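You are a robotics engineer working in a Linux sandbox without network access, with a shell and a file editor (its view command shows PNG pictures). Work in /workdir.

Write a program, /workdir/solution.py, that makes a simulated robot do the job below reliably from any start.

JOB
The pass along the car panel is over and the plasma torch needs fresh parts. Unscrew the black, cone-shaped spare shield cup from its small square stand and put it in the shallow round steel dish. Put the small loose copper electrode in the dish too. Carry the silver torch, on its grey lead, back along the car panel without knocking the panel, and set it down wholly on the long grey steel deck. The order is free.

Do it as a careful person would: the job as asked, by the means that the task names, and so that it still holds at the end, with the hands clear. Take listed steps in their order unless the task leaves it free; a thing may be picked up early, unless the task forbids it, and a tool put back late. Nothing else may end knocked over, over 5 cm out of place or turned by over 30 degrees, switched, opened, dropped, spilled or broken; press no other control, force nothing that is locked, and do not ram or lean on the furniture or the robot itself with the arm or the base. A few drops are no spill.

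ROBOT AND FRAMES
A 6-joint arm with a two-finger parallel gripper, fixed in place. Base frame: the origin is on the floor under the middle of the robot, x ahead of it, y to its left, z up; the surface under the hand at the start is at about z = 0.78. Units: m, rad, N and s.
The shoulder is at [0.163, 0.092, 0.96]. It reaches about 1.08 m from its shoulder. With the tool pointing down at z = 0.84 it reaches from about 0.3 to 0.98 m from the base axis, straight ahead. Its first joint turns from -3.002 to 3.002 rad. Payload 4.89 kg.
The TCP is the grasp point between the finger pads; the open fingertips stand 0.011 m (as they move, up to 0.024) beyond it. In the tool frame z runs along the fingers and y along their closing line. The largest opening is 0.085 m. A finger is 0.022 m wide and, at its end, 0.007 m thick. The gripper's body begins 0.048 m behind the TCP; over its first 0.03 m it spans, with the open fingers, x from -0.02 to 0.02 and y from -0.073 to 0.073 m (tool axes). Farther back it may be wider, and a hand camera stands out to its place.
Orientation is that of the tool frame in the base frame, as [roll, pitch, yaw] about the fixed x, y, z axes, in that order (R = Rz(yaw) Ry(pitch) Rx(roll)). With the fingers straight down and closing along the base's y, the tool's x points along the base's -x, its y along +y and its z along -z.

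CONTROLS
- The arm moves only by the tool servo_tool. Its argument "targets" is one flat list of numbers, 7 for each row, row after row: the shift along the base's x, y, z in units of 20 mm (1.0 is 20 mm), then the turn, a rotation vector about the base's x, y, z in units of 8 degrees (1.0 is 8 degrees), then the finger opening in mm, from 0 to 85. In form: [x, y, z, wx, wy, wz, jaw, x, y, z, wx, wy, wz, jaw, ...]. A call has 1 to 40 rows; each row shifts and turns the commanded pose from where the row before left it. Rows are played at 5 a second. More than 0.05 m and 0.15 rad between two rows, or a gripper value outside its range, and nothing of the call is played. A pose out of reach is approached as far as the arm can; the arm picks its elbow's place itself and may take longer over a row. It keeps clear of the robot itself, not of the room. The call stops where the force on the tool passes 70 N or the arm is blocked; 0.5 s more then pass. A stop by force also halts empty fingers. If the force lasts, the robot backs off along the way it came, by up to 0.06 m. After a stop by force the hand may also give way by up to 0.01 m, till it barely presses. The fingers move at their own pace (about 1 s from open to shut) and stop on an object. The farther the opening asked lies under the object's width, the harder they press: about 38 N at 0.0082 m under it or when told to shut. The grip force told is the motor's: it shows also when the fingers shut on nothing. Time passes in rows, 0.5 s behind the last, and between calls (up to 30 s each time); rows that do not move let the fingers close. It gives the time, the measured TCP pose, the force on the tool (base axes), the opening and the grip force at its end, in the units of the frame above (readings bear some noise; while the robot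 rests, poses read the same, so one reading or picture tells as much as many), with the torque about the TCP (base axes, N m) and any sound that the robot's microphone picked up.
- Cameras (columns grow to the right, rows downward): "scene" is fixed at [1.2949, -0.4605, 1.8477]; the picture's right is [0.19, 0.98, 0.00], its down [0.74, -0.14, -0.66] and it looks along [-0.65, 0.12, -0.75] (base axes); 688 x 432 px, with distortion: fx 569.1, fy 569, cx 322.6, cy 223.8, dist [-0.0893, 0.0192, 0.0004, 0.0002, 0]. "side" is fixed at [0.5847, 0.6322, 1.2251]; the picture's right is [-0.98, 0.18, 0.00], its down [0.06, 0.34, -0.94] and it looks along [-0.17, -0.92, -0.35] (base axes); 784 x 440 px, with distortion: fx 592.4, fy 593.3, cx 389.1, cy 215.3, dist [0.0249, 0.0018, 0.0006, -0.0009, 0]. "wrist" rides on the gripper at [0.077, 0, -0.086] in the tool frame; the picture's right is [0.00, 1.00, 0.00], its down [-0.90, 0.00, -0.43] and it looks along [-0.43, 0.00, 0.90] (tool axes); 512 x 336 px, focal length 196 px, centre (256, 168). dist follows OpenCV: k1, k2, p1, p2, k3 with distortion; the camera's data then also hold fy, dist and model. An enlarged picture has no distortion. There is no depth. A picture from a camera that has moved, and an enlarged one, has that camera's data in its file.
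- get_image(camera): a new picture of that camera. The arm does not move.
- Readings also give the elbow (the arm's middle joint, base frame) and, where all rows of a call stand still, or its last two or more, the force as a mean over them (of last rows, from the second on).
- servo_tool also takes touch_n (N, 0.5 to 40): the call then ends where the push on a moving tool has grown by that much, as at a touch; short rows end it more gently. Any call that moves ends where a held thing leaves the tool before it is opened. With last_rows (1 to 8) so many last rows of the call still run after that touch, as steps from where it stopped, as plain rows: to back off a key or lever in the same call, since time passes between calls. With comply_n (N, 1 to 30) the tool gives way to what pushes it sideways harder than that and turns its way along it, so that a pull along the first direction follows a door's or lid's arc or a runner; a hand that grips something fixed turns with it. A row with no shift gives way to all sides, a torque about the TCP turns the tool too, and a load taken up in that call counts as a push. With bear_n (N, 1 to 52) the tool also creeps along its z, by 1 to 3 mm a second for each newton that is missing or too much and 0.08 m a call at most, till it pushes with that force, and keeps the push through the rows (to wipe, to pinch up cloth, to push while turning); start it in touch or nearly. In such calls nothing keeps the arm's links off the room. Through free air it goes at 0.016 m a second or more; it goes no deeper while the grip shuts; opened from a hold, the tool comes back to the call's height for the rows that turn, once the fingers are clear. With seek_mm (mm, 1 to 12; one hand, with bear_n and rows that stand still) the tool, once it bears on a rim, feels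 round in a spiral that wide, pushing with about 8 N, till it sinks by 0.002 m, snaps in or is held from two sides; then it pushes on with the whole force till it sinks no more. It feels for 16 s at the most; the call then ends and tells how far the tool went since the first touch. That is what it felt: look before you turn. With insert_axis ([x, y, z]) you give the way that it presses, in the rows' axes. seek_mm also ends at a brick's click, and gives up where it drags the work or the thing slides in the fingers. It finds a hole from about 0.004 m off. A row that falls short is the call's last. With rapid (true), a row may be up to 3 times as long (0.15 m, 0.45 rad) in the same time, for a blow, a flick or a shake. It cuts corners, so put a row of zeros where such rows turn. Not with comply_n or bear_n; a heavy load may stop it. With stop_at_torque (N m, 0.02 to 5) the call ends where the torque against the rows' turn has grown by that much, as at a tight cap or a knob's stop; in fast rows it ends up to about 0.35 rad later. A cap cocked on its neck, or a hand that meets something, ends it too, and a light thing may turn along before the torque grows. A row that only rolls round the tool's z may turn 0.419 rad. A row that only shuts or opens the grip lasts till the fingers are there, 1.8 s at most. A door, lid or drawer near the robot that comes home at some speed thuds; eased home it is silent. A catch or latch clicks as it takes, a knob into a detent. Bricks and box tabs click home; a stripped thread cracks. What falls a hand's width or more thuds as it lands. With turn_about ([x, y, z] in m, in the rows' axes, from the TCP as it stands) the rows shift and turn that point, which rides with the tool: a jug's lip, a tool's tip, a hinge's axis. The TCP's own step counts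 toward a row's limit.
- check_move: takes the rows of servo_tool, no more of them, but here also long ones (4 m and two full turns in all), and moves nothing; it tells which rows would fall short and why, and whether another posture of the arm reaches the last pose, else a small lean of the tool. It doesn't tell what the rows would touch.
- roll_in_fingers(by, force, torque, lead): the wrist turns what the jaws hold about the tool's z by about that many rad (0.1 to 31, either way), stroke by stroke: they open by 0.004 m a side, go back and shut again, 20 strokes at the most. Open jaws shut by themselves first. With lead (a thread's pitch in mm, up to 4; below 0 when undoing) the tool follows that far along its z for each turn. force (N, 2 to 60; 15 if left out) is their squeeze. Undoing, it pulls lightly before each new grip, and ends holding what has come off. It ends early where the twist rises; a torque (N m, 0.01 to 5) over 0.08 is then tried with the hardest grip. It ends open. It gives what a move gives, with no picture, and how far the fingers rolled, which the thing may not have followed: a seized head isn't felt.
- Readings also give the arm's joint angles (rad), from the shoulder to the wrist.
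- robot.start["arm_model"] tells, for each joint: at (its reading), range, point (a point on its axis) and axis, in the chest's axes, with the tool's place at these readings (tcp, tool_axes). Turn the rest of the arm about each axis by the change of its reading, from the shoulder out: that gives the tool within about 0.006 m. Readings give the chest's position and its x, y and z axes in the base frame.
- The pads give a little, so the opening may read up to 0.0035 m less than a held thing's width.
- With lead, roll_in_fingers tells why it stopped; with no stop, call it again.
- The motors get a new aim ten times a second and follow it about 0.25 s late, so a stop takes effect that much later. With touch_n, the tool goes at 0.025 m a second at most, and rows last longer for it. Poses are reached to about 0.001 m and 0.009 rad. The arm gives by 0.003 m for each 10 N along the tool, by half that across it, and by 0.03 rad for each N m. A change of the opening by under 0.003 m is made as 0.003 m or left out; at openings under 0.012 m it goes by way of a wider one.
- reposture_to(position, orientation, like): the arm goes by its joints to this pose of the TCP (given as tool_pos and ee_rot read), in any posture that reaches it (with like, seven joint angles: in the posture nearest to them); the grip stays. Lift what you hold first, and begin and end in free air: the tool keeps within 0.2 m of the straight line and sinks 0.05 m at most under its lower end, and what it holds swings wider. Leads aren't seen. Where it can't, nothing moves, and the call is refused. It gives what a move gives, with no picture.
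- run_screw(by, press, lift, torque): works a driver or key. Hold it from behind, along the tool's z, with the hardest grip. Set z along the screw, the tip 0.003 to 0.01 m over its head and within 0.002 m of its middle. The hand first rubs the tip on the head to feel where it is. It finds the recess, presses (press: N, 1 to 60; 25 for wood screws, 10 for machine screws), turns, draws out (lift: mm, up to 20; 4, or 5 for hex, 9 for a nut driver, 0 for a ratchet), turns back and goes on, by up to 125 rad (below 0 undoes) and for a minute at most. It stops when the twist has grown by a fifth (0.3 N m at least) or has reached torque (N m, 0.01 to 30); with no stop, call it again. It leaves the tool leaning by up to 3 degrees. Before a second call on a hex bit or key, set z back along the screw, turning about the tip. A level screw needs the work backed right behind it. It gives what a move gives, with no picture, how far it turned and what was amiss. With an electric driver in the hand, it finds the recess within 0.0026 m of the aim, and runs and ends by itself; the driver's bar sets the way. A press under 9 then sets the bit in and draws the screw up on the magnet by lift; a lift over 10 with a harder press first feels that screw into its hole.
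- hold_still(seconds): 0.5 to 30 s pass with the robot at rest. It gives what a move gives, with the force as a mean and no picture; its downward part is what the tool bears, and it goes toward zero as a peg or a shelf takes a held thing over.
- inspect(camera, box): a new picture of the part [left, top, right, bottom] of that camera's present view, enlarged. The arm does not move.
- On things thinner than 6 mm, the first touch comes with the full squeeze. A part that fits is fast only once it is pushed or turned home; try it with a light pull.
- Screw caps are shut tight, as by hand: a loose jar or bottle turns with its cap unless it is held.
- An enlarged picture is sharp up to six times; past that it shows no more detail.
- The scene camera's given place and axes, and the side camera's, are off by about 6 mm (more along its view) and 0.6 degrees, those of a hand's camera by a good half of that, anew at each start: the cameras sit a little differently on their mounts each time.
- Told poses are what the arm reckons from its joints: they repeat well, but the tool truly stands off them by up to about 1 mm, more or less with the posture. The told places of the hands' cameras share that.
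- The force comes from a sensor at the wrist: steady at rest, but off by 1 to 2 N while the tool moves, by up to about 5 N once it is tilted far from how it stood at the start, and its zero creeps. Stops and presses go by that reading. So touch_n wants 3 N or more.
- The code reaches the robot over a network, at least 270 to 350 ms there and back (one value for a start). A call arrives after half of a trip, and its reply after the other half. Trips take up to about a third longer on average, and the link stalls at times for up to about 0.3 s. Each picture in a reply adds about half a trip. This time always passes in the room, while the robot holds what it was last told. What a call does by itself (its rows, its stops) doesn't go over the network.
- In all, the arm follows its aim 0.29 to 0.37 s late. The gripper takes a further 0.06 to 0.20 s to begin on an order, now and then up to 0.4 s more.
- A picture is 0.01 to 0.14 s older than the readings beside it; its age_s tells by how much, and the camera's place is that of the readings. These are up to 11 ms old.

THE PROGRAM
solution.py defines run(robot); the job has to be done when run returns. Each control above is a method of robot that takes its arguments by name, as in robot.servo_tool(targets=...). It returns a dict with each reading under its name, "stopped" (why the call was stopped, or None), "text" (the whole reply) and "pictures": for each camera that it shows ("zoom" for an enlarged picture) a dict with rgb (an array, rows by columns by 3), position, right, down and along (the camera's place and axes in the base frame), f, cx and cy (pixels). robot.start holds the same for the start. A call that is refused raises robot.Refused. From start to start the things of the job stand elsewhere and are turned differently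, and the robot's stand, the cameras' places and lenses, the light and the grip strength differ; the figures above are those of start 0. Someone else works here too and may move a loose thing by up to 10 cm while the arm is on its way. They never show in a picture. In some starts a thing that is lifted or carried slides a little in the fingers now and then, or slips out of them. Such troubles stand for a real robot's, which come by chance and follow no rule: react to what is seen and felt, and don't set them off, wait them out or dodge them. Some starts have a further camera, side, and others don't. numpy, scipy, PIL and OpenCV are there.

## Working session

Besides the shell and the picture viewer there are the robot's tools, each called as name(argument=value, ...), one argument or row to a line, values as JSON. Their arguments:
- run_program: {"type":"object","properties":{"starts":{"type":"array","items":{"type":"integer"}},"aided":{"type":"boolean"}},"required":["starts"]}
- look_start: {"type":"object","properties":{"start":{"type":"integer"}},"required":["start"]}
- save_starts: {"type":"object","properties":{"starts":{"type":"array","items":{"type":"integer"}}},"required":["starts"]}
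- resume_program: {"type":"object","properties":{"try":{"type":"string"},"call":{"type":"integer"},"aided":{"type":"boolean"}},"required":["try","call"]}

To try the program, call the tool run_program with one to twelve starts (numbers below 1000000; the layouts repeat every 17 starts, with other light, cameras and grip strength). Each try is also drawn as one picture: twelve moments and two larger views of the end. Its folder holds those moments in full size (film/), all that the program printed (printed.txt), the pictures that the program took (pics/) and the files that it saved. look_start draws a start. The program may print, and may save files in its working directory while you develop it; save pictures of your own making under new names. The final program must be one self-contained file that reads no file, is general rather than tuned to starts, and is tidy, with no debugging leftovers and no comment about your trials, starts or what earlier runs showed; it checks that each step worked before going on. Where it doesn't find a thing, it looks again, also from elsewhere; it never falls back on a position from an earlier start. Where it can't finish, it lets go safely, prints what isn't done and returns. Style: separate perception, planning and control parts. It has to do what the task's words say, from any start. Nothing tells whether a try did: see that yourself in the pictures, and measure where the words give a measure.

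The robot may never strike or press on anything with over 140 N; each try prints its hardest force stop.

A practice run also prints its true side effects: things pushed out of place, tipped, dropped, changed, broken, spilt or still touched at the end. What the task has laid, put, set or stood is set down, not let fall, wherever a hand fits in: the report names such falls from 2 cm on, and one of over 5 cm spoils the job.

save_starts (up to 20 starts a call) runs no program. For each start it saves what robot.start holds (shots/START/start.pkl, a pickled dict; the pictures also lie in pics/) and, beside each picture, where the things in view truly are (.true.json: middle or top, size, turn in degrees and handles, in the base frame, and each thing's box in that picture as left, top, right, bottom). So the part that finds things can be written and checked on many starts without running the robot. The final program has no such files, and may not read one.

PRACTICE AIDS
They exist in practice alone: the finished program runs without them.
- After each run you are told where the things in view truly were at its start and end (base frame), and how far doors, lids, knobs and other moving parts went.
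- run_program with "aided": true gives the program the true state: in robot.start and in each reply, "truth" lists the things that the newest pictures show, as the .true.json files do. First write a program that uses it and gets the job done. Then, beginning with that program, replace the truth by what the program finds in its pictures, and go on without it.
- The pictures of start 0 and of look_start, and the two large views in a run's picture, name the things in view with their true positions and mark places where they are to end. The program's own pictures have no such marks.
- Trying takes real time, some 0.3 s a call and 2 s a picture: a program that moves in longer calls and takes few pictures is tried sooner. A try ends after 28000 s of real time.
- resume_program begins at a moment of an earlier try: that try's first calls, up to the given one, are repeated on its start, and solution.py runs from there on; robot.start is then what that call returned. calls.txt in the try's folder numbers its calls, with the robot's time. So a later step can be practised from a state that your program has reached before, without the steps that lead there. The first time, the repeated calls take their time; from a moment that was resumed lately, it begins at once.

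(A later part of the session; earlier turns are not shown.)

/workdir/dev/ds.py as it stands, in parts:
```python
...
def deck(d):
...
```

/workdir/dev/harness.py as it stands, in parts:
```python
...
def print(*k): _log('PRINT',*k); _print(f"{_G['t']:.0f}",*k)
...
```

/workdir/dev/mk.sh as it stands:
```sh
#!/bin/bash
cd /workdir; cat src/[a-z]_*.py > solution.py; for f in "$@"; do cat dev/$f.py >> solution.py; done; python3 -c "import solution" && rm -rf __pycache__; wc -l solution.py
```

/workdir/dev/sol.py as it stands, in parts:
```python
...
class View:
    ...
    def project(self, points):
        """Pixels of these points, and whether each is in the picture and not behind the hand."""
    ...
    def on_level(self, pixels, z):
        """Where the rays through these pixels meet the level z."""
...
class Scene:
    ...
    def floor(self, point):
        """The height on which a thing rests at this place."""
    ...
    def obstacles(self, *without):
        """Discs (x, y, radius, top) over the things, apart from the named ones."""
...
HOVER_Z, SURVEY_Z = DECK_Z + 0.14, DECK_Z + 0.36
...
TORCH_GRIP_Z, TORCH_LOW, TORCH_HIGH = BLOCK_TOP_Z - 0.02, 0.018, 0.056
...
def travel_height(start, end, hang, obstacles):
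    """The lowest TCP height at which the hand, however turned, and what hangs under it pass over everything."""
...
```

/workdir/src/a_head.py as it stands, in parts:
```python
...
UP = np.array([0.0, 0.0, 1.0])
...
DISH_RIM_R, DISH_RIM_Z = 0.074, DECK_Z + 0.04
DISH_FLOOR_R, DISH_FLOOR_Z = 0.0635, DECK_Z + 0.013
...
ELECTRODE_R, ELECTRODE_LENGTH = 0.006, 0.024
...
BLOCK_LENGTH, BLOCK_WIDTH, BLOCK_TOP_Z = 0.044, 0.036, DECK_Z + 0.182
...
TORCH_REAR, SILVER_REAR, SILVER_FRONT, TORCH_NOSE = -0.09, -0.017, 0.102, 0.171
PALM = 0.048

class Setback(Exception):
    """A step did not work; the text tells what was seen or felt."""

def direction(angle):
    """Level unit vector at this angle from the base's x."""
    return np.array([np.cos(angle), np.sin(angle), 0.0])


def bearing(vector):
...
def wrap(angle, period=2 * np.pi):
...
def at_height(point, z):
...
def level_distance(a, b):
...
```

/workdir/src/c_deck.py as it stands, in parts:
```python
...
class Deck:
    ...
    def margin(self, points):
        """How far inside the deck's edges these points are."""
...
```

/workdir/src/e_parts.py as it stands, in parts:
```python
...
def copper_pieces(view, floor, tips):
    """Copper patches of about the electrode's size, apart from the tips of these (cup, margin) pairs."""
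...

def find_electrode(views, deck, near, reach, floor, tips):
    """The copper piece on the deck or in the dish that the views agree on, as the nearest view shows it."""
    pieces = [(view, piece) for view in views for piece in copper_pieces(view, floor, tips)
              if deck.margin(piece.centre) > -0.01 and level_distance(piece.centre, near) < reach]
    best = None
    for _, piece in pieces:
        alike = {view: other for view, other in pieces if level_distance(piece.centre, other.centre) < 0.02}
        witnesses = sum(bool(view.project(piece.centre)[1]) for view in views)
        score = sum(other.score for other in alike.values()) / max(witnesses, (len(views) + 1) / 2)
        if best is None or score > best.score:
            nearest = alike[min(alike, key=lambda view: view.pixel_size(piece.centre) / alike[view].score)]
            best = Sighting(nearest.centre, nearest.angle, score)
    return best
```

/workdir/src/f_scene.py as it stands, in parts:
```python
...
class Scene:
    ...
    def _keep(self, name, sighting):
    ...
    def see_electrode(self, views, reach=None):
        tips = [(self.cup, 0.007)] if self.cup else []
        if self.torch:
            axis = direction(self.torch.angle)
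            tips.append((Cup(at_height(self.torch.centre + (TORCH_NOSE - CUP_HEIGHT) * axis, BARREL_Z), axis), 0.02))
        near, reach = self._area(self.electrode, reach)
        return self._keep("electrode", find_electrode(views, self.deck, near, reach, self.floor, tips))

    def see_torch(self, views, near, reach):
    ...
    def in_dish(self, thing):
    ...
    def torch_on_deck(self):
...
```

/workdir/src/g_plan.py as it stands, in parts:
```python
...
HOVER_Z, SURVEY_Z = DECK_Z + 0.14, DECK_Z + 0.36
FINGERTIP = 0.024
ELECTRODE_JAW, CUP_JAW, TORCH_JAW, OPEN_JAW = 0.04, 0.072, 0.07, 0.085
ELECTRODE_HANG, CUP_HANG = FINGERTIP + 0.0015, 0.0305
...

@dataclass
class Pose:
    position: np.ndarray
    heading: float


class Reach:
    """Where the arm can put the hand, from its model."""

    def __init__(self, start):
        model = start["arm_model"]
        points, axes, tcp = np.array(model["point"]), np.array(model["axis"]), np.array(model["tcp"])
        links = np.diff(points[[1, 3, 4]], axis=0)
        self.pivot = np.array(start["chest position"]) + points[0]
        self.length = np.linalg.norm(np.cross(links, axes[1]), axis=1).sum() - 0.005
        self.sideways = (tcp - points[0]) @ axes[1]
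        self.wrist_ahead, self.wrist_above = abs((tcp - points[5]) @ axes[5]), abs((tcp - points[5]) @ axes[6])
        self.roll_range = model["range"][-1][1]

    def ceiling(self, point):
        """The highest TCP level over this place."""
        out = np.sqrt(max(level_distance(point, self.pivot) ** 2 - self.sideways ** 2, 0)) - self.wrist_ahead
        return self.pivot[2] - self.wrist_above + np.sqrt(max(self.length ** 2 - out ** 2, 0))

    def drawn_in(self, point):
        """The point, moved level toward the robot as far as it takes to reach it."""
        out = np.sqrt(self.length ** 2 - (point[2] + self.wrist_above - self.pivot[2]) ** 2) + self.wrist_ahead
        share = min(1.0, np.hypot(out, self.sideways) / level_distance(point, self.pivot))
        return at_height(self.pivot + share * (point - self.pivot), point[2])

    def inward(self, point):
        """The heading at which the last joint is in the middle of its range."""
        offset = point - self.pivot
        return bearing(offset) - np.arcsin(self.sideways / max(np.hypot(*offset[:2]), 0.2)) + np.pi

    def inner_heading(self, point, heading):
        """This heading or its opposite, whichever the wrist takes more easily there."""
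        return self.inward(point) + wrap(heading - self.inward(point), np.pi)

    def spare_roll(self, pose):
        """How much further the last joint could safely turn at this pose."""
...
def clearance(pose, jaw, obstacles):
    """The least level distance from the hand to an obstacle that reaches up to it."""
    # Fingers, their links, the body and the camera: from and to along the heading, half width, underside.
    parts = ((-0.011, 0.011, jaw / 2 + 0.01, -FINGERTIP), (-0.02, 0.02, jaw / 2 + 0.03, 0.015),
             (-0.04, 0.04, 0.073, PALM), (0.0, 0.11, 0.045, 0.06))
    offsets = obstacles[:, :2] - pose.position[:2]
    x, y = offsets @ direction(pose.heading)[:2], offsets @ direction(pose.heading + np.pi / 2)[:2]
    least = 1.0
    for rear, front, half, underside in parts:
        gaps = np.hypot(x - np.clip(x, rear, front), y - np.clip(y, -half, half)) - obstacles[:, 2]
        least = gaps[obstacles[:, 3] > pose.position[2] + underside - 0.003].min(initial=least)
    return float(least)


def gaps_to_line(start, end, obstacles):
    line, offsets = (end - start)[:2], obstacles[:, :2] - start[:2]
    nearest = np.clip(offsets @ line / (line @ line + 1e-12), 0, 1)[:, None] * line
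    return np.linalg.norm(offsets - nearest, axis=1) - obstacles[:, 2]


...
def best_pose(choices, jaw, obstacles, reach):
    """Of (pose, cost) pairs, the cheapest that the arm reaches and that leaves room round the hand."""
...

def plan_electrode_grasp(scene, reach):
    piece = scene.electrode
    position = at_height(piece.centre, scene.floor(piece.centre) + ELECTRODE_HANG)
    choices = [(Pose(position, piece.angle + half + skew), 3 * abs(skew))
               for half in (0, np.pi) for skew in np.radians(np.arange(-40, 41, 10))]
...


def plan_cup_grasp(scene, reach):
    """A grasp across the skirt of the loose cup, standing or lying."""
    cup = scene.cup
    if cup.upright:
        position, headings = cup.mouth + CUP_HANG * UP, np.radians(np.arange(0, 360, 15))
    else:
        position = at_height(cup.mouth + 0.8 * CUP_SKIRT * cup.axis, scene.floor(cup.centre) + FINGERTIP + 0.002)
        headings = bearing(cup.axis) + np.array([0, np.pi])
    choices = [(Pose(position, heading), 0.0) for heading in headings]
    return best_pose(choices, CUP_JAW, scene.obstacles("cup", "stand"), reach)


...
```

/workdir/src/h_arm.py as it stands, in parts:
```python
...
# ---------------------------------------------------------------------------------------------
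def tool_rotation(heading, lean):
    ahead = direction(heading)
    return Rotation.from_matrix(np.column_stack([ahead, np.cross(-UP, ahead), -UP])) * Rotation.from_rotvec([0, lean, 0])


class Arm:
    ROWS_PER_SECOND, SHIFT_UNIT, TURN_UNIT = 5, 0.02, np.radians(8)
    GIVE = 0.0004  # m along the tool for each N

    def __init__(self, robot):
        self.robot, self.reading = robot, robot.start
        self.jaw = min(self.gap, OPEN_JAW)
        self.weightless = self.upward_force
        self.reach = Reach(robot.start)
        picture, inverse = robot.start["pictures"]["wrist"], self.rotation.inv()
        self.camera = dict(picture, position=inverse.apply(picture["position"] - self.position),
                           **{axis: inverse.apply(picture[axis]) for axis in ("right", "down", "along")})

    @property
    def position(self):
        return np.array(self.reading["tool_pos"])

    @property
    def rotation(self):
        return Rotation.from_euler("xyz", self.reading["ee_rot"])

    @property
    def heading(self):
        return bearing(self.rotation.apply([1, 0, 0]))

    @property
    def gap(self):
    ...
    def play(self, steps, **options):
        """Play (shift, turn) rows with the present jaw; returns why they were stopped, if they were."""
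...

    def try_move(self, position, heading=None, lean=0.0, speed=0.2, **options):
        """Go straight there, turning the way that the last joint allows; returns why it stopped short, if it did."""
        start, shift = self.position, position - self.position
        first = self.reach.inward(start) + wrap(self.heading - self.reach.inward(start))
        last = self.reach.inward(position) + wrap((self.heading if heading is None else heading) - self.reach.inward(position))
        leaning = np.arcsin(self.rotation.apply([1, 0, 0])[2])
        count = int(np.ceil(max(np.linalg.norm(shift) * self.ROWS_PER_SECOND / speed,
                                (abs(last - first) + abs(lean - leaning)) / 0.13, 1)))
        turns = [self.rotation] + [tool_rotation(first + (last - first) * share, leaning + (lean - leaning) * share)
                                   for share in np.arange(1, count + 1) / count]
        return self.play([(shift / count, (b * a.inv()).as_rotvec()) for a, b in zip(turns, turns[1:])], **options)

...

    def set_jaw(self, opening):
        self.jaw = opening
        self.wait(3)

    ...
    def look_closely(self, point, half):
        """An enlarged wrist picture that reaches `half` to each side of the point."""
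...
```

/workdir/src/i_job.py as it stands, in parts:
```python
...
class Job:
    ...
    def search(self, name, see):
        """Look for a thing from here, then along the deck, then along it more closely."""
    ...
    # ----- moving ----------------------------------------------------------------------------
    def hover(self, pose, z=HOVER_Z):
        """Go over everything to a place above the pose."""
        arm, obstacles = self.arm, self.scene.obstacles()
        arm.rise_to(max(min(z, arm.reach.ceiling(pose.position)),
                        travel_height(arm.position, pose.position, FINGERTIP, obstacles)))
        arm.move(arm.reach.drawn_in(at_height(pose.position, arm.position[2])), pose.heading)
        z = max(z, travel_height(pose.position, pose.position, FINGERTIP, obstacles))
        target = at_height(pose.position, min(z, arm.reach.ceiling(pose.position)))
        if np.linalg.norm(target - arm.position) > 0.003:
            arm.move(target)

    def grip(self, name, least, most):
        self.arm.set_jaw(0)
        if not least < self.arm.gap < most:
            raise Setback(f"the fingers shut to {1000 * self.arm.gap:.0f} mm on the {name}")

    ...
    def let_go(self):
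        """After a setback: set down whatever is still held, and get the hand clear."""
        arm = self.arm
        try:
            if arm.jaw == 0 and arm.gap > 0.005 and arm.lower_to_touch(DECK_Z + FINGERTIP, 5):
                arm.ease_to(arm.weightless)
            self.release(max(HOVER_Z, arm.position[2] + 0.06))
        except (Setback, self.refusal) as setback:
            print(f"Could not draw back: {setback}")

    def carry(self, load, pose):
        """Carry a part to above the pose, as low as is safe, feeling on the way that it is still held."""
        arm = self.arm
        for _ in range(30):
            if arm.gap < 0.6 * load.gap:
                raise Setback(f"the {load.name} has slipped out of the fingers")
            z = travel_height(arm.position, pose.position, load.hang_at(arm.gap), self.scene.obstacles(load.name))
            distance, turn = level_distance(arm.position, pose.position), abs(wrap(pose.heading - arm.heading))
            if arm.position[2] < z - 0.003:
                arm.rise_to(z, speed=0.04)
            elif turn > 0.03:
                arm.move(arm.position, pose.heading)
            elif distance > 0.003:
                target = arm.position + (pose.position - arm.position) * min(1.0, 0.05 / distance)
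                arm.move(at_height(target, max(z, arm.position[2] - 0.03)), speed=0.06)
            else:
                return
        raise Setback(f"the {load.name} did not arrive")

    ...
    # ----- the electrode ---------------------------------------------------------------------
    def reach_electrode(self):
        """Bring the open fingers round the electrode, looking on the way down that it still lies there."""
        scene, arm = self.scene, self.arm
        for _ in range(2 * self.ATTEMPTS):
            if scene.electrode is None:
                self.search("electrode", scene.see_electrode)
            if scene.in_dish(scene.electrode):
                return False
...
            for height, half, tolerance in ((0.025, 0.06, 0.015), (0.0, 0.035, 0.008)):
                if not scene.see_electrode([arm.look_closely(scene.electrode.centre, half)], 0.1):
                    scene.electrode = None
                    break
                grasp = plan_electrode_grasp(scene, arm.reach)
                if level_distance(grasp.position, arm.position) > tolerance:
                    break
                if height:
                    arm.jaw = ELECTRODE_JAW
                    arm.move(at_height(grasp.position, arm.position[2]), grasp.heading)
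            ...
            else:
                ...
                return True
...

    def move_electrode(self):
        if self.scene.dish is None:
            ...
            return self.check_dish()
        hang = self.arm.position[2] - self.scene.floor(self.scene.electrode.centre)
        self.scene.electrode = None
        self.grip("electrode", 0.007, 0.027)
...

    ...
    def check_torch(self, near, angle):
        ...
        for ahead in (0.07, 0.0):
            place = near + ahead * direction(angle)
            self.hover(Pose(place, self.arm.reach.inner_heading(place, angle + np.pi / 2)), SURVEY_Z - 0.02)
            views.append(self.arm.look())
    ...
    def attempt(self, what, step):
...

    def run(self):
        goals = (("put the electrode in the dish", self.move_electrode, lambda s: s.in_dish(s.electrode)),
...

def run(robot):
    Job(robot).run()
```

```bash
cd /workdir && sed -n '/move_electrode/,$p' runs/014_start16/log.txt | cut -c1-190
```

```text
  39.7 move_electrode
  39.7   plan_electrode_grasp (0.108,0.181,0.8055) h137 0.0s
  46.1    . 12  (0.109,0.180,1.1399) h137 [-0.4, 0.1, -0.5] tz -0.01 gap 0.0853 0.1 
  48.1    . 6  (0.109,0.182,0.9199) h137 [0.3, 0.0, -0.3] tz 0.01 gap 0.0853 0.0 
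  48.1    pic 8 inspect
  48.1   find_electrode (0.104,0.179,0.7860) a-9 s0.96 err4.5 [true (0.105,0.184,0.7850) y82.0 t2] 0.0s
  48.1   plan_electrode_grasp (0.104,0.179,0.8055) h131 0.0s
  50.4    . 1  (0.104,0.180,0.9204) h131 [0.2, 0.1, -1.3] tz 0.0 gap 0.0394 0.0 
  54.9    . 3 {'touch_n': 6} (0.103,0.180,0.8305) h131 [0.4, 0.3, -0.5] tz 0.0 gap 0.0394 0.0 
  54.9    pic 9 inspect
  54.9   find_electrode (0.103,0.180,0.7860) a-9 s0.96 err4.4 [true (0.105,0.184,0.7850) y82.0 t2] 0.0s
  54.9   plan_electrode_grasp (0.103,0.180,0.8055) h131 0.0s
  57.3    . 1 {'touch_n': 5} (0.104,0.180,0.8052) h131 [-0.2, 0.4, -0.8] tz 0.01 gap 0.0394 0.0 
  59.4    . 3  (0.104,0.180,0.8052) h131 [-0.25, 0.28, -0.73] tz 0.0 gap 0.0129 21.4 
  59.4 put_in_dish
  59.4   plan_drop (0.194,0.302,0.8182) h131 0.0s
  62.6    . 11  (0.104,0.180,0.8879) h131 [-0.5, 0.2, -0.4] tz -0.01 gap 0.0129 21.2 
  64.5    . 5  (0.135,0.219,0.8878) h131 [-0.2, 0.3, -1.1] tz -0.01 gap 0.0129 21.6 
  66.5    . 5  (0.167,0.257,0.8609) h131 [0.5, 0.2, -0.4] tz 0.01 gap 0.0129 21.9 
  68.5    . 5  (0.199,0.296,0.8601) h131 [0.3, -0.3, -0.6] tz -0.01 gap 0.0129 22.2 
  69.7    . 1  (0.203,0.302,0.8603) h131 [-0.1, 0.4, -0.5] tz 0.0 gap 0.0129 22.3 
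  69.7    pic 10 get_image
  69.7   find_dish (0.195,0.242,0.0000) a0 s0.48 err4.6 [true (0.197,0.246,0.8010) y-126.0 t0] 0.0s
  69.7   plan_drop (0.231,0.240,0.8182) h131 0.0s
  72.1    . 5  (0.229,0.259,0.8606) h131 [-0.4, 1.1, -1.3] tz -0.01 gap 0.0129 21.3 
  73.4    . 2  (0.239,0.239,0.8600) h131 [0.0, 0.5, -0.2] tz 0.0 gap 0.0129 22.3 
  73.4    pic 11 get_image
  73.4   find_dish (0.195,0.242,0.0000) a0 s0.56 err4.6 [true (0.197,0.246,0.8010) y-126.0 t0] 0.0s
  73.4   plan_drop (0.231,0.240,0.8182) h131 0.0s
  75.0    . 1  (0.232,0.240,0.8601) h131 [1.0, 0.3, -0.7] tz 0.0 gap 0.0129 22.2 
  79.2    . 17 {'touch_n': 4} (0.231,0.239,0.8192) h131 [0.1, 0.0, 0.1] tz 0.01 gap 0.0129 22.2 ['stopped in row 17: the force on the tool changed by as much as was ask']
  81.2    . 3  (0.231,0.239,0.8192) h131 [-0.05, 0.15, -0.13] tz 0.01 gap 0.0292 0.1 
  83.9    . 9  (0.231,0.239,0.9594) h131 [0.7, 0.1, 0.1] tz -0.01 gap 0.0292 0.1 
  86.1    . 3  (0.232,0.239,0.9594) h131 [0.57, -0.05, 0.1] tz -0.02 gap 0.0853 0.1 
  86.1 check_dish
  87.2    . 1  (0.235,0.240,0.9595) h131 [0.2, 0.4, -0.2] tz -0.01 gap 0.0853 0.1 
  87.2    pic 12 get_image
  87.2   find_dish (0.195,0.242,0.0000) a0 s0.67 err4.6 [true (0.197,0.246,0.8010) y-126.0 t0] 0.0s
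  87.2    pic 13 inspect
  87.2   find_electrode (0.231,0.235,0.7990) a-49 s0.91 err5.0 [true (0.233,0.239,0.7990) y41.0 t2] 0.0s
  87.2 move_cup
  87.2 locate_cup
  90.6    . 7  (0.244,0.105,0.9594) h180 [-0.2, 0.3, -0.1] tz -0.01 gap 0.0853 0.0 
  91.8    . 1  (0.244,0.106,0.9202) h180 [0.2, -0.1, -0.2] tz 0.0 gap 0.0853 0.2 
  91.8    pic 14 inspect
  91.8   find_cup (0.241,0.103,0.8320) up s0.65 err4.3 [true (0.239,0.106,0.8400) y135.0 t0] 0.4s
  91.8   find_stand (0.241,0.103,0.0000) a46 s0.70 err4.3 [true (0.239,0.106,0.7970) y135.0 t0] 0.1s
  98.7    . 25  (0.244,0.106,0.9199) h-0 [0.2, 0.6, -0.4] tz 0.0 gap 0.0853 0.1 
  98.7    pic 15 inspect
  98.7   find_cup (0.238,0.110,0.8320) up s0.68 err3.6 [true (0.239,0.106,0.8400) y135.0 t0] 0.3s
  98.7   find_stand (0.238,0.110,0.0000) a46 s0.70 err3.6 [true (0.239,0.106,0.7970) y135.0 t0] 0.0s
  98.7 grip_cup
 101.5    . 1  (0.239,0.107,0.9200) h-0 [0.6, -0.1, 0.2] tz 0.01 gap 0.0721 0.0 
 105.9    . 3 {'touch_n': 6} (0.240,0.107,0.8323) h-0 [0.1, 0.4, -0.6] tz 0.01 gap 0.0721 0.1 
 107.2    . 2  (0.240,0.107,0.8323) h-0 [0.05, 0.38, -0.24] tz 0.0 gap 0.0721 0.0 
 107.2    pic 16 get_image
 107.2   find_cup (0.245,0.115,0.8320) up s0.46 err10.3 [true (0.239,0.106,0.8400) y135.0 t0] 0.2s
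 110.0    . 3  (0.240,0.107,0.8324) h-0 [0.11, 0.4, -0.22] tz 0.0 gap 0.0496 21.6 
 112.6    . 8 {'bear_n': 40} (0.240,0.107,0.8280) h-0 [-4.77, 3.06, 30.13] tz 0.09 gap 0.0496 21.7 
 117.1    . 18 {'bear_n': 40} (0.240,0.106,0.8292) h-73 [-7.4, 1.7, 40.4] tz -0.06 gap 0.0496 21.2 
 118.8    . 4  (0.240,0.106,0.8296) h-72 [0.0, -1.14, 5.16] tz 0.02 gap 0.0496 21.4 
 120.7    . 4  (0.240,0.106,0.8299) h-73 [0.27, -1.12, -0.51] tz 0.0 gap 0.0496 21.6 
 122.6    . 3  (0.240,0.106,0.8299) h-73 [-0.14, 0.51, -1.09] tz -0.01 gap 0.0721 0.0 
 123.7    . 1  (0.239,0.106,0.8446) h-72 [0.5, 0.5, -1.0] tz -0.02 gap 0.0721 0.0 
 123.7 grip_cup
 132.4    . 39  (0.239,0.106,0.8442) h-0 [0.0, 0.2, -0.4] tz 0.0 gap 0.0721 0.1 
 133.8    . 1 {'touch_n': 6} (0.240,0.106,0.8327) h0 [0.2, 0.6, -0.1] tz 0.01 gap 0.0721 0.1 
 135.2    . 2  (0.240,0.106,0.8326) h0 [0.17, 0.62, -0.29] tz 0.0 gap 0.0721 0.1 
 135.2    pic 17 get_image
 135.2   find_cup (0.244,0.115,0.8320) up s0.49 err8.5 [true (0.240,0.107,0.8410) y62.0 t0] 0.2s
 137.8    . 3  (0.240,0.106,0.8328) h-0 [0.25, 0.67, -0.2] tz 0.01 gap 0.05 21.1 
 140.3    . 8 {'bear_n': 6} (0.240,0.106,0.8328) h0 [-1.33, 1.1, 5.85] tz 0.03 gap 0.05 22.0 
 145.0    . 19 {'bear_n': 6} (0.240,0.106,0.8334) h-68 [-0.9, 1.1, 6.3] tz -0.03 gap 0.05 21.6 
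 146.7    . 4  (0.240,0.106,0.8334) h-68 [0.17, 0.3, 0.07] tz 0.0 gap 0.05 21.3 
 146.7 comes_off
 148.5    . 4  (0.240,0.106,0.8474) h-68 [0.0, 0.0, -1.7] tz -0.02 gap 0.05 21.1 
 150.0    . 3  (0.240,0.106,0.8475) h-68 [0.02, 0.2, -1.74] tz -0.01 gap 0.05 22.2 
 151.7    . 4  (0.240,0.106,0.8708) h-68 [0.3, -0.3, -1.7] tz -0.02 gap 0.05 21.8 
 153.4    . 4  (0.203,0.122,0.8715) h-68 [0.2, 0.3, -1.9] tz 0.0 gap 0.05 21.2 
 153.4    pic 18 get_image
 153.4   find_stand (0.241,0.109,0.0000) a44 s0.67 err2.5 [true (0.240,0.106,0.7970) y135.0 t0] 0.1s
 153.4 put_in_dish
 153.4   plan_drop (0.180,0.249,0.8235) h-68 0.0s
 155.8    . 5  (0.186,0.169,0.8716) h-68 [0.1, 0.2, -1.5] tz 0.01 gap 0.05 21.5 
 157.7    . 5  (0.169,0.216,0.8719) h-68 [0.5, -0.3, -1.4] tz 0.0 gap 0.05 21.8 
 159.4    . 4  (0.154,0.260,0.8712) h-68 [0.0, 0.3, -2.0] tz 0.0 gap 0.05 21.5 
 159.4    pic 19 get_image
 159.4   find_dish (0.198,0.249,0.0000) a0 s0.69 err3.5 [true (0.197,0.246,0.8010) y-126.0 t0] 0.0s
 159.4   plan_drop (0.183,0.256,0.8235) h-68 0.0s
 161.4    . 3  (0.182,0.256,0.8718) h-68 [0.2, -0.1, -1.8] tz 0.0 gap 0.05 21.6 
 165.9    . 19 {'touch_n': 4} (0.183,0.256,0.8227) h-68 [0.2, 0.1, -0.3] tz 0.0 gap 0.05 21.2 ['stopped in row 18: the force on the tool changed by as much as was ask']
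 167.9    . 3  (0.183,0.256,0.8227) h-68 [0.14, 0.15, -0.69] tz 0.0 gap 0.0663 0.1 
 170.6    . 9  (0.183,0.256,0.9604) h-68 [-0.1, 0.2, -0.5] tz -0.01 gap 0.0663 0.0 
 172.4    . 3  (0.183,0.256,0.9603) h-68 [-0.18, 0.22, -0.58] tz 0.0 gap 0.0853 0.0 
 172.4 check_dish
 173.6    . 1  (0.162,0.266,0.9603) h-68 [0.2, -0.2, -0.4] tz -0.01 gap 0.0853 0.1 
 173.6    pic 20 get_image
 173.6   find_dish (0.197,0.251,0.0000) a0 s0.80 err4.1 [true (0.197,0.246,0.8010) y-126.0 t0] 0.0s
 173.6    pic 21 inspect
 173.6   find_cup (0.185,0.259,0.8230) up s0.72 err2.9 [true (0.183,0.257,0.8310) y-7.0 t0] 0.5s
 173.6   find_electrode (0.234,0.242,0.7990) a-48 s0.98 err3.1 [true (0.233,0.239,0.7990) y41.0 t2] 0.0s
 173.6 move_torch
 177.2    . 5  (0.161,0.265,1.1396) h-68 [0.4, 0.1, -0.5] tz -0.01 gap 0.0853 0.1 
 180.1    . 10  (0.426,0.147,1.1398) h-136 [0.6, 0.5, -0.7] tz -0.01 gap 0.0853 0.1 
 180.1    pic 22 get_image
 183.0    . 7  (0.155,0.149,1.1397) h-136 [0.1, -0.3, -0.1] tz 0.01 gap 0.0853 0.1 
 183.0    pic 23 get_image
 183.0   find_dish (0.200,0.244,0.0000) a0 s0.68 err3.8 [true (0.197,0.246,0.8010) y-126.0 t0] 0.2s
 183.0   find_stand (0.245,0.105,0.0000) a44 s0.80 err5.3 [true (0.240,0.106,0.7970) y135.0 t0] 0.1s
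 183.0   find_clutter (248, 4) 0.0s
 183.0 check_torch
 187.8    . 16  (0.347,-0.457,1.1393) h133 [-0.3, 0.3, -0.2] tz 0.01 gap 0.0853 0.0 
 188.9    . 1  (0.347,-0.456,1.1202) h133 [0.6, -0.2, -0.2] tz 0.01 gap 0.0853 0.0 
 188.9    pic 24 get_image
 190.8    . 2  (0.344,-0.528,1.1201) h133 [0.3, 0.1, -0.6] tz 0.0 gap 0.0853 0.1 
 190.8    pic 25 get_image
 190.8   find_torch (0.347,-0.527,0.0000) a43 s0.62 err6.6 [true (0.350,-0.500,0.8710) y133.0 t90] 2.5s
 197.4    . 13  (0.348,-0.527,1.0422) h43 [0.2, 0.6, -0.1] tz 0.0 gap 0.0704 0.0 
 197.4    pic 26 get_image
 197.4   find_block (0.346,-0.520,0.9620) a47 s0.81 err2.9 [true (0.350,-0.500,0.8710) y133.0 t90] 0.0s
 199.2    . 2  (0.346,-0.523,0.9975) h43 [0.1, -0.1, -0.5] tz 0.01 gap 0.0704 0.1 
 202.4    . 2 {'touch_n': 6} (0.346,-0.523,0.9417) h43 [-0.1, 0.0, -0.2] tz -0.01 gap 0.0704 0.1 
 202.4   plan_torch_route (0.318,-0.476,0.0180) (0.319,-0.355,0.0180) (0.320,-0.203,0.0180) (0.320,-0.173,0.0560) (0.381,-0.062,0.0560) (0.442,0.071,0.0560) (0.443,0.156,0.0560) 0.0s
 202.4 grip_torch
 203.7    . 2  (0.346,-0.523,0.9417) h43 [-0.15, 0.0, -0.15] tz 0.0 gap 0.0704 0.0 
 205.8    . 3  (0.347,-0.523,0.9417) h43 [0.69, -0.82, -0.01] tz -0.03 gap 0.0357 22.0 
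 205.8    pic 27 get_image
 205.8   find_block (0.345,-0.522,0.9577) a43 s0.83 err3.5 [true (0.349,-0.500,0.8710) y133.0 t90] 1.0s
 208.9    . 3  (0.346,-0.523,0.9599) h43 [-2.1, 1.0, -14.6] tz -0.24 gap 0.036 21.8 
 208.9    pic 28 get_image
 208.9   find_block (0.344,-0.523,0.9739) a43 s0.82 err4.9 [true (0.348,-0.499,0.8890) y133.0 t89] 1.0s
 213.6    . 2 {'touch_n': 25} (0.318,-0.477,0.9595) h44 [-0.9, -1.4, -16.6] tz 0.05 gap 0.0357 21.7 
 213.6    pic 29 get_image
 213.6   find_block (0.315,-0.478,0.9735) a44 s0.82 err8.9 [true (0.320,-0.450,0.8890) y134.0 t87] 1.0s
 221.0    . 4 {'touch_n': 25} (0.319,-0.354,0.9605) h43 [-1.1, -0.9, -15.9] tz 0.05 gap 0.036 22.0 
 221.0    pic 30 get_image
 221.0   find_block (0.316,-0.354,0.9705) a43 s0.89 err6.2 [true (0.321,-0.329,0.8850) y133.0 t87] 1.1s
 229.5    . 4 {'touch_n': 25} (0.320,-0.202,0.9619) h43 [-1.4, -1.8, -16.3] tz 0.07 gap 0.036 21.6 
 229.5    pic 31 get_image
 229.5   find_block (0.316,-0.204,0.9699) a43 s0.92 err8.1 [true (0.322,-0.177,0.8860) y133.0 t87] 1.0s
 233.9    . 2 {'touch_n': 25} (0.320,-0.173,1.0023) h43 [-1.7, -1.3, -18.7] tz 0.08 gap 0.036 21.7 
 233.9    pic 32 get_image
 233.9   find_block (0.317,-0.175,1.0103) a43 s0.89 err10.2 [true (0.322,-0.145,0.9270) y133.0 t85] 1.0s
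 241.4    . 4 {'touch_n': 25} (0.381,-0.062,1.0007) h42 [-3.7, 0.4, -17.8] tz -0.42 gap 0.0364 21.9 
 241.4    pic 33 get_image
 241.4   find_block (0.378,-0.069,1.0027) a42 s0.77 err14.4 [true (0.383,-0.034,0.9220) y131.0 t84] 1.1s
 249.8    . 4 {'touch_n': 25} (0.442,0.070,1.0081) h42 [-5.8, -0.9, -18.5] tz -0.67 gap 0.0371 22.0 
 249.8    pic 34 get_image
 249.8   find_block (0.439,0.068,1.0121) a38 s0.90 err2.5 [true (0.443,0.090,0.9250) y129.0 t90] 1.0s
 255.6    . 3 {'touch_n': 25} (0.443,0.158,1.0050) h43 [-6.0, -1.0, -18.1] tz -0.65 gap 0.0371 21.7 
 255.6    pic 35 get_image
 255.6   find_block (0.440,0.156,1.0090) a39 s0.83 err2.0 [true (0.443,0.178,0.9220) y130.0 t90] 0.9s
 255.6 set_torch_down
 261.8    . 25 {'touch_n': 10} (0.443,0.159,0.9592) h43 [-3.0, 0.4, -14.6] tz -0.58 gap 0.0377 21.9 ['stopped in row 19: the force on the tool changed by as much as was ask']
 263.5    . 4  (0.443,0.159,0.9590) h43 [-4.67, 2.18, -5.65] tz -0.69 gap 0.0377 21.7 
 265.2    . 4  (0.442,0.158,0.9590) h43 [-4.99, 2.21, -3.64] tz -0.69 gap 0.0377 21.8 
 268.1    . 3  (0.442,0.158,0.9593) h42 [-0.66, 0.2, -2.62] tz 0.0 gap 0.0704 0.1 
 270.0    . 3  (0.442,0.158,0.9593) h42 [0.01, 0.22, -0.5] tz 0.0 gap 0.0853 0.1 
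 272.4    . 7  (0.444,0.158,1.0561) h44 [-0.2, 0.2, -0.3] tz -0.02 gap 0.0853 0.0 
 273.9    . 3  (0.444,0.158,1.0562) h44 [-0.1, 0.32, -0.29] tz -0.01 gap 0.0853 0.0 
 273.9 check_torch
 275.0    . 1  (0.444,0.158,1.0724) h44 [0.2, 0.3, -0.2] tz -0.01 gap 0.0853 0.0 
 278.5    . 13  (0.444,0.228,1.0732) h134 [-0.2, 0.4, -0.6] tz -0.01 gap 0.0853 0.1 
 278.5    pic 36 get_image
 280.3    . 2  (0.423,0.216,1.1193) h134 [0.4, 0.3, -0.5] tz -0.01 gap 0.0853 0.1 
 281.7    . 2  (0.444,0.158,1.1206) h134 [-0.1, 0.1, 0.4] tz -0.01 gap 0.0853 0.0 
 281.7    pic 37 get_image
 281.7   find_torch (0.428,0.140,0.0000) a30 s0.63 err5.8 [true (0.436,0.165,0.8720) y122.0 t90] 2.6s
 281.7 check_dish
 286.9    . 6  (0.239,0.244,1.1198) h134 [0.4, 0.4, -0.3] tz -0.01 gap 0.0853 0.0 
 288.7    . 4  (0.240,0.244,0.9598) h134 [0.2, 0.2, 0.1] tz 0.01 gap 0.0853 0.1 
 288.7    pic 38 get_image
 288.7   find_dish (0.195,0.242,0.0000) a0 s0.73 err4.6 [true (0.197,0.246,0.8010) y-126.0 t0] 0.0s
 288.7    pic 39 inspect
 288.7   find_cup (0.183,0.252,0.8230) up s0.79 err4.7 [true (0.183,0.257,0.8310) y-7.0 t0] 0.7s
 288.7   find_electrode (0.270,0.231,0.7860) a-85 s0.98 err37.5 [true (0.233,0.239,0.7990) y41.0 t2] 0.0s
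 288.7 move_electrode
 288.7   plan_electrode_grasp (0.270,0.231,0.8055) h-85 0.0s
 295.3    . 19  (0.270,0.230,0.9601) h-85 [0.4, 0.4, -0.7] tz 0.0 gap 0.0853 0.0 
 296.6    . 2  (0.270,0.231,0.9204) h-86 [0.3, 0.5, -0.9] tz 0.0 gap 0.0853 0.0 
 296.6    pic 40 inspect
 296.6   find_electrode (0.236,0.241,0.7990) a-53 s0.88 err3.0 [true (0.233,0.239,0.7990) y41.0 t2] 0.0s
 296.6   plan_electrode_grasp (0.236,0.241,0.8185) h127 0.0s
 296.6 check_dish
 298.2    . 1  (0.270,0.230,0.9603) h-86 [0.5, -0.1, -0.9] tz -0.01 gap 0.0853 0.1 
 300.6    . 3  (0.165,0.268,0.9597) h-86 [0.2, -0.4, -0.9] tz -0.01 gap 0.0853 0.1 
 300.6    pic 41 get_image
 300.6   find_dish (0.198,0.249,0.0000) a0 s0.79 err3.5 [true (0.197,0.246,0.8010) y-126.0 t0] 0.0s
 300.6    pic 42 inspect
 300.6   find_cup (0.186,0.258,0.8230) up s0.72 err2.9 [true (0.183,0.257,0.8310) y-7.0 t0] 0.6s
 300.6   find_electrode (0.235,0.241,0.7990) a-49 s0.97 err2.6 [true (0.233,0.239,0.7990) y41.0 t2] 0.0s
 300.6 check_dish
 303.2    . 1  (0.168,0.276,0.9597) h-86 [0.3, -0.3, -0.4] tz -0.01 gap 0.0853 0.1 
 303.2    pic 43 get_image
 303.2   find_dish (0.198,0.249,0.0000) a0 s0.78 err3.5 [true (0.197,0.246,0.8010) y-126.0 t0] 0.0s
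 303.2    pic 44 inspect
 303.2   find_cup (0.186,0.258,0.8230) up s0.67 err2.9 [true (0.183,0.257,0.8310) y-7.0 t0] 0.5s
 303.2   find_electrode (0.235,0.241,0.7990) a-49 s0.97 err2.6 [true (0.233,0.239,0.7990) y41.0 t2] 0.0s
 306.6    . 5  (0.169,0.276,1.1402) h-86 [0.5, 0.5, -1.7] tz -0.01 gap 0.0853 0.0 
 306.6 PRINT The cup and the electrode are in the dish; the torch is on the deck.
```

```bash
cd /workdir && cat > dev/ed.py <<'EOF'
def sub(f,a,b):
    f='/workdir/src/'+f; s=open(f).read(); assert s.count(a)==1,(f,a,s.count(a))
    open(f,'w').write(s.replace(a,b))
def between(f,a,b,new):
    f='/workdir/src/'+f; s=open(f).read(); i=s.index(a); j=s.index(b,i) if b else len(s)
    open(f,'w').write(s[:i]+new+s[j:])
EOF
cd dev && python3 - <<'EOF'
from ed import *
sub('a_head.py','''def direction(angle):''','''class Collision(Exception):
    """The hand ran into something where the way was thought free."""


def direction(angle):''')
between('g_plan.py','@dataclass\nclass Pose','def gaps_to_line','''@dataclass
class Pose:
    """A lean tips the fingers toward the heading; they still close along a level line."""
    position: np.ndarray
    heading: float
    lean: float = 0.0

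    @property
    def rotation(self):
        ahead = direction(self.heading)
        upright = Rotation.from_matrix(np.column_stack([ahead, np.cross(-UP, ahead), -UP]))
        return upright * Rotation.from_rotvec([0, self.lean, 0])

    def at(self, z):
        return Pose(at_height(self.position, z), self.heading, self.lean)


class Reach:
    """Where the arm can put the hand, from its model."""

    def __init__(self, start):
        model = start["arm_model"]
        points, axes, tcp = np.array(model["point"]), np.array(model["axis"]), np.array(model["tcp"])
        links = np.diff(points[[1, 3, 4]], axis=0)
        self.pivot = np.array(start["chest position"]) + points[0]
        self.length = np.linalg.norm(np.cross(links, axes[1]), axis=1).sum() - 0.005
        self.sideways = (tcp - points[0]) @ axes[1]
        self.wrist_link, self.hand_length = np.abs(axes[5:7] @ (tcp - points[5]))
        self.roll_range = model["range"][-1][1]

    def inward(self, point):
        """The heading at which the last joint is in the middle of its range."""
        offset = point - self.pivot
        return bearing(offset) - np.arcsin(self.sideways / max(np.hypot(*offset[:2]), 0.2)) + np.pi

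    def inner_heading(self, point, heading):
        """This heading or its opposite, whichever the wrist takes more easily there."""
        return self.inward(point) + wrap(heading - self.inward(point), np.pi)

    def spare_roll(self, pose):
        """How much further the last joint could safely turn at this pose."""
        return self.roll_range - 0.15 - abs(wrap(pose.heading - self.inward(pose.position)))

    def ceiling(self, pose):
        """The highest level to which this pose can be raised."""
        fingers = pose.rotation.apply(UP)
        wrist = pose.position - self.hand_length * fingers
        outward = -direction(self.inward(wrist))
        link = np.cross(fingers, np.cross(UP, outward))
        forearm_end = wrist - self.wrist_link * link / np.linalg.norm(link) - self.pivot
        room = self.length ** 2 - (forearm_end @ outward) ** 2
        return pose.position[2] - forearm_end[2] + np.sqrt(room) if room > 0 else -np.inf

    def drawn_in(self, point):
        """The point, moved level toward the robot until the upright hand reaches it."""
        step = 0.004 * direction(bearing(self.pivot - point))
        while self.ceiling(Pose(point, 0.0)) < point[2] and level_distance(point, self.pivot) > 0.4:
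            point = point + step
        return point

    def allows(self, pose):
        return self.spare_roll(pose) > 0 and self.ceiling(pose) > pose.position[2] + 0.08


def clearance(pose, jaw, obstacles):
    """The least level distance from the hand to an obstacle that reaches up to it."""
    # Fingers, their links, the body and the camera: from and to along the heading, half width, underside.
    parts = ((-0.011, 0.011, jaw / 2 + 0.01, -FINGERTIP), (-0.02, 0.02, jaw / 2 + 0.03, 0.015),
             (-0.04, 0.04, 0.073, PALM), (0.0, 0.11, 0.045, 0.06))
    offsets = obstacles[:, :2] - pose.position[:2]
    x, y = offsets @ direction(pose.heading)[:2], offsets @ direction(pose.heading + np.pi / 2)[:2]
    least, sine = 1.0, np.sin(pose.lean)
    for rear, front, half, underside in parts:
        along = x - np.clip(x, rear - (underside + 0.03) * sine, front - underside * sine)
        gaps = np.hypot(along, y - np.clip(y, -half, half)) - obstacles[:, 2]
        lowest = pose.position[2] + underside * np.cos(pose.lean) + rear * sine
        least = gaps[obstacles[:, 3] > lowest - 0.003].min(initial=least)
    return float(least)


''')
between('g_plan.py','def plan_electrode_grasp','def plan_cup_grasp','''def plan_electrode_grasp(scene, reach, like=None):
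    """A grasp across the electrode, leaning out if it lies far off, and within a quarter turn of a pose `like` it."""
    piece, choices = scene.electrode, []
    for half, skew, lean in itertools.product((0, np.pi), np.radians(np.arange(-50, 51, 10)), (0, 0.3, 0.45, 0.6)):
        heading = piece.angle + half + skew
        z = scene.floor(piece.centre) + ELECTRODE_HANG * np.cos(lean) + FINGER_WIDTH / 2 * np.sin(lean)
        position = at_height(piece.centre - 0.01 * np.sin(lean) * direction(heading), z)
        if like is None or abs(wrap(heading - like.heading)) < np.pi / 2:
            choices.append((Pose(position, heading, lean), 3 * abs(skew) + 4 * skew ** 2 + 6 * lean + 3 * (lean > 0)))
    return best_pose(choices, ELECTRODE_JAW, scene.obstacles("electrode"), reach)


''')
sub('g_plan.py','FINGERTIP = 0.024\n','')
sub('a_head.py','PALM = 0.048','FINGER_WIDTH, FINGERTIP, PALM = 0.022, 0.024, 0.048')
sub('g_plan.py','((-0.011, 0.011, jaw','((-FINGER_WIDTH / 2, FINGER_WIDTH / 2, jaw')
sub('g_plan.py','-FINGERTIP), (-0.02, 0.02, jaw / 2 + 0.03, 0.015),\n             (-0.04','-FINGERTIP),\n             (-0.02, 0.02, jaw / 2 + 0.03, 0.015), (-0.04')
between('h_arm.py','def tool_rotation','class Arm','')
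sub('h_arm.py','''    @property
    def gap(self):''','''    @property
    def pose(self):
        return Pose(self.position, self.heading, float(np.arcsin(self.rotation.apply([1, 0, 0])[2])))

    @property
    def gap(self):''')
between('h_arm.py','    def try_move','    def set_jaw','''    def try_move(self, goal, speed=0.14, **options):
        """Go straight there, turning the way that the last joint allows; returns why it stopped short, if it did."""
        start, inward = self.pose, self.reach.inward
        first, last = (inward(p.position) + wrap(p.heading - inward(p.position)) for p in (start, goal))
        first = inward(goal.position) + wrap(inward(start.position) - inward(goal.position)) + first - inward(start.position)
        shift = goal.position - start.position
        count = int(np.ceil(max(np.linalg.norm(shift) * self.ROWS_PER_SECOND / speed,
                                (abs(last - first) + abs(goal.lean - start.lean)) / 0.13, 1)))
        angles = np.linspace([first, start.lean], [last, goal.lean], count + 1)[1:]
        turns = [self.rotation] + [Pose(goal.position, *pair).rotation for pair in angles]
        return self.play([(shift / count, (b * a.inv()).as_rotvec()) for a, b in zip(turns, turns[1:])], **options)

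    def move(self, goal, **options):
        stopped = self.try_move(goal, **options)
        if stopped or np.linalg.norm(self.position - goal.position) > 0.012:
            trouble = Collision if "passed its limit" in (stopped or "") else Setback
            raise trouble(f"the hand {stopped or 'fell short of its goal'}")

    def move_z(self, z, **options):
        self.move(self.pose.at(z), **options)

    def rise_to(self, z, **options):
        """Go up to z at least and stand the hand upright, drawing it in where the arm is too short for that."""
        straight = min(z, self.reach.ceiling(self.pose))
        if self.position[2] < straight - 0.003:
            self.move_z(straight, **options)
        place = self.reach.drawn_in(at_height(self.position, max(z, self.position[2])))
        if np.linalg.norm(place - self.position) > 0.005 or self.pose.lean > 0.05:
            self.move(Pose(place, self.heading), **options)

    def lower_to_touch(self, z, force):
        """Go down slowly, to z at the lowest; tells whether something was touched."""
        stopped = self.try_move(self.pose.at(z), speed=0.015, touch_n=force)
        return bool(stopped) and self.position[2] > z + 0.001

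''')
sub('h_arm.py','''        first, last = (inward(p.position) + wrap(p.heading - inward(p.position)) for p in (start, goal))
        first = inward(goal.position) + wrap(inward(start.position) - inward(goal.position)) + first - inward(start.position)
''','''        first, last = (inward(p.position) + wrap(p.heading - inward(p.position)) for p in (start, goal))
''')
EOF
grep -n "arm.move(\|try_move(" ../src/i_job.py
```

```text
40:            self.arm.move(at_height(self.SWEEP_RADIUS * direction(azimuth), z), azimuth + np.pi, np.radians(-8))
114:        arm.move(arm.reach.drawn_in(at_height(pose.position, arm.position[2])), pose.heading)
118:            arm.move(target)
152:                arm.move(arm.position, pose.heading)
155:                arm.move(at_height(target, max(z, arm.position[2] - 0.03)), speed=0.06)
202:                    arm.move(at_height(grasp.position, arm.position[2]), grasp.heading)
205:                arm.move(grasp.position, touch_n=5)
242:        arm.move(at_height(grasp.position, arm.position[2]), grasp.heading)
243:        arm.try_move(grasp.position, touch_n=6)
332:            arm.move(at_height(torch.centre, BLOCK_TOP_Z + 0.08), torch.angle)
335:                arm.move(at_height((block.centre + torch.centre) / 2, BLOCK_TOP_Z + 0.035))
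376:                arm.move(point + (TORCH_GRIP_Z + slid) * UP, self.route.heading, touch_n=25)
```

```bash
cd /workdir/dev && python3 - <<'EOF'
from ed import *
sub('h_arm.py','''        return Pose(self.position, self.heading, float(np.arcsin(self.rotation.apply([1, 0, 0])[2])))
''','''        lean = float(np.arcsin(self.rotation.apply([1, 0, 0])[2]))
        return Pose(self.position, self.heading, lean if abs(lean) > 0.08 else 0.0)
''')
sub('h_arm.py','self.pose.lean > 0.05','self.pose.lean > 0')
f='i_job.py'
sub(f,'self.arm.move(at_height(self.SWEEP_RADIUS * direction(azimuth), z), azimuth + np.pi, np.radians(-8))','self.arm.move(Pose(at_height(self.SWEEP_RADIUS * direction(azimuth), z), azimuth + np.pi, np.radians(-8)))')
between(f,'    def hover(','    def grip(self','''    def hover(self, pose, z=HOVER_Z):
        """Go over everything to a place above the pose."""
        arm, obstacles = self.arm, self.scene.obstacles()
        z = min(max(z, travel_height(pose.position, pose.position, FINGERTIP, obstacles)), arm.reach.ceiling(pose))
        if z < pose.position[2]:
            raise Setback("the place is out of reach")
        arm.rise_to(max(z, travel_height(arm.position, pose.position, FINGERTIP, obstacles)))
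        arm.move(Pose(arm.reach.drawn_in(at_height(pose.position, arm.position[2])), pose.heading))
        if pose.lean or np.linalg.norm(pose.at(z).position - arm.position) > 0.003:
            arm.move(pose.at(z))

''')
sub(f,'arm.move(arm.position, pose.heading)','arm.move(Pose(arm.position, pose.heading))')
sub(f,'''            if arm.position[2] < z - 0.003:
                arm.rise_to''','''            if arm.position[2] < z - 0.003 or arm.pose.lean:
                arm.rise_to''')
sub(f,'arm.move(at_height(target, max(z, arm.position[2] - 0.03)), speed=0.06)','arm.move(Pose(target, pose.heading).at(max(z, arm.position[2] - 0.03)), speed=0.06)')
between(f,'    def reach_electrode','    def move_electrode','''    def electrode_stays(self, half, tolerance):
        """Look closely; tells whether the electrode lies outside the dish, about where it was last seen."""
        scene, before = self.scene, self.scene.electrode.centre
        if not scene.see_electrode([self.arm.look_closely(before, half)], 0.1):
            scene.electrode = None
            return False
        return level_distance(before, scene.electrode.centre) < tolerance and not scene.in_dish(scene.electrode)

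    def reach_electrode(self):
        """Bring the open fingers round the electrode, looking on the way down that it still lies there."""
        scene, arm = self.scene, self.arm
        for _ in range(self.ATTEMPTS):
            if scene.electrode is None:
                self.search("electrode", scene.see_electrode)
            if scene.in_dish(scene.electrode):
                return False
            self.hover(plan_electrode_grasp(scene, arm.reach))
            if not self.electrode_stays(0.06, 0.025):
                continue
            grasp = plan_electrode_grasp(scene, arm.reach, like=arm.pose)
            sighted, arm.jaw = scene.electrode.centre, ELECTRODE_JAW
            arm.move(grasp.at(min(arm.position[2], arm.reach.ceiling(grasp))))
            arm.move(grasp.at(grasp.position[2] + 0.025), touch_n=6)
            if self.electrode_stays(0.035, 0.012):
                grasp.position += at_height(scene.electrode.centre - sighted, 0.0)
                arm.move(grasp, touch_n=5)
                return True
        raise Setback("the electrode does not stay in place")

''')
sub(f,'''        hang = self.arm.position[2] - self.scene.floor(self.scene.electrode.centre)
''','''        hang = ELECTRODE_HANG + ELECTRODE_LENGTH / 2 * np.sin(self.arm.pose.lean)
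''')
sub(f,'''        arm.move(at_height(grasp.position, arm.position[2]), grasp.heading)
        arm.try_move(grasp.position, touch_n=6)
''','''        arm.move(grasp.at(arm.position[2]))
        arm.try_move(grasp, touch_n=6)
''')
sub(f,'arm.move(at_height(torch.centre, BLOCK_TOP_Z + 0.08), torch.angle)','arm.move(Pose(torch.centre, torch.angle).at(BLOCK_TOP_Z + 0.08))')
sub(f,'arm.move(at_height((block.centre + torch.centre) / 2, BLOCK_TOP_Z + 0.035))','arm.move(Pose((block.centre + torch.centre) / 2, torch.angle).at(BLOCK_TOP_Z + 0.035))')
sub(f,'arm.move(point + (TORCH_GRIP_Z + slid) * UP, self.route.heading, touch_n=25)','arm.move(Pose(point + (TORCH_GRIP_Z + slid) * UP, self.route.heading), touch_n=25)')
sub(f,'''            place = near + ahead * direction(angle)
''','''            place = self.arm.reach.drawn_in(at_height(near + ahead * direction(angle), SURVEY_Z - 0.02))
''')
sub(f,'''place, angle + np.pi / 2)), SURVEY_Z - 0.02)''','''place, angle + np.pi / 2)), place[2])''')
sub(f,'except (Setback, self.refusal) as setback:\n            print(f"Could','except (Setback, Collision, self.refusal) as setback:\n            print(f"Could')
between(f,'    def run(self):','def run(robot)','''    def work(self, goals):
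        self.attempt("survey the work place", self.survey)
        for _ in range(2 if self.scene else 0):
            for what, step, done in goals:
                for _ in range(self.ATTEMPTS):
                    if not done(self.scene):
                        self.attempt(what, step)
            if self.scene.dish:
                self.attempt("look into the dish", self.check_dish)
            if all(done(self.scene) for _, _, done in goals):
                break
        self.attempt("draw back", lambda: self.arm.rise_to(SURVEY_Z))

    def run(self):
        goals = (("put the electrode in the dish", self.move_electrode, lambda s: s.in_dish(s.electrode)),
                 ("put the cup in the dish", self.move_cup, lambda s: s.in_dish(s.cup) and not s.cup_screwed_on),
                 ("set the torch on the deck", self.move_torch, lambda s: s.torch_on_deck()))
        try:
            self.work(goals)
        except Collision as collision:
            print(f"Giving up: {collision}.")
            self.let_go()
        left = [what for what, _, done in goals if not (self.scene and done(self.scene))]
        print("Not done: " + "; ".join(left) if left else "Cup and electrode are in the dish, the torch is on the deck.")


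''')
# dish wall reflections
sub('f_scene.py','> 0.014','> 0.018')
sub('f_scene.py','''        return self._keep("electrode", find_electrode(views, self.deck, near, reach, self.floor, tips))
''','''        pieces = [(view, piece) for view in views for piece in copper_pieces(view, self.floor, tips)
                  if level_distance(piece.centre, near) < reach and self._in_plain_sight(view, piece.centre)]
        return self._keep("electrode", find_electrode(views, pieces))

    def _in_plain_sight(self, view, point):
        """Whether the point is on the deck and is not seen by way of the dish's mirroring wall."""
        if self.dish:
            pixel = view.project(point)[0]
            rim, floor = (level_distance(view.on_level(pixel, z)[0], self.dish.centre)
                          for z in (DISH_RIM_Z, DISH_FLOOR_Z + ELECTRODE_R))
            if (rim < DISH_RIM_R) != (floor < DISH_FLOOR_R + 0.002):
                return False
        return self.deck.margin(point) > -0.01
''')
between('e_parts.py','def find_electrode','    best = None','''def find_electrode(views, pieces):
    """Of (view, copper piece) pairs, the piece that the views agree on, as the nearest view shows it."""
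''')
EOF
cd .. && dev/mk.sh harness
```

```text
1509 solution.py
```

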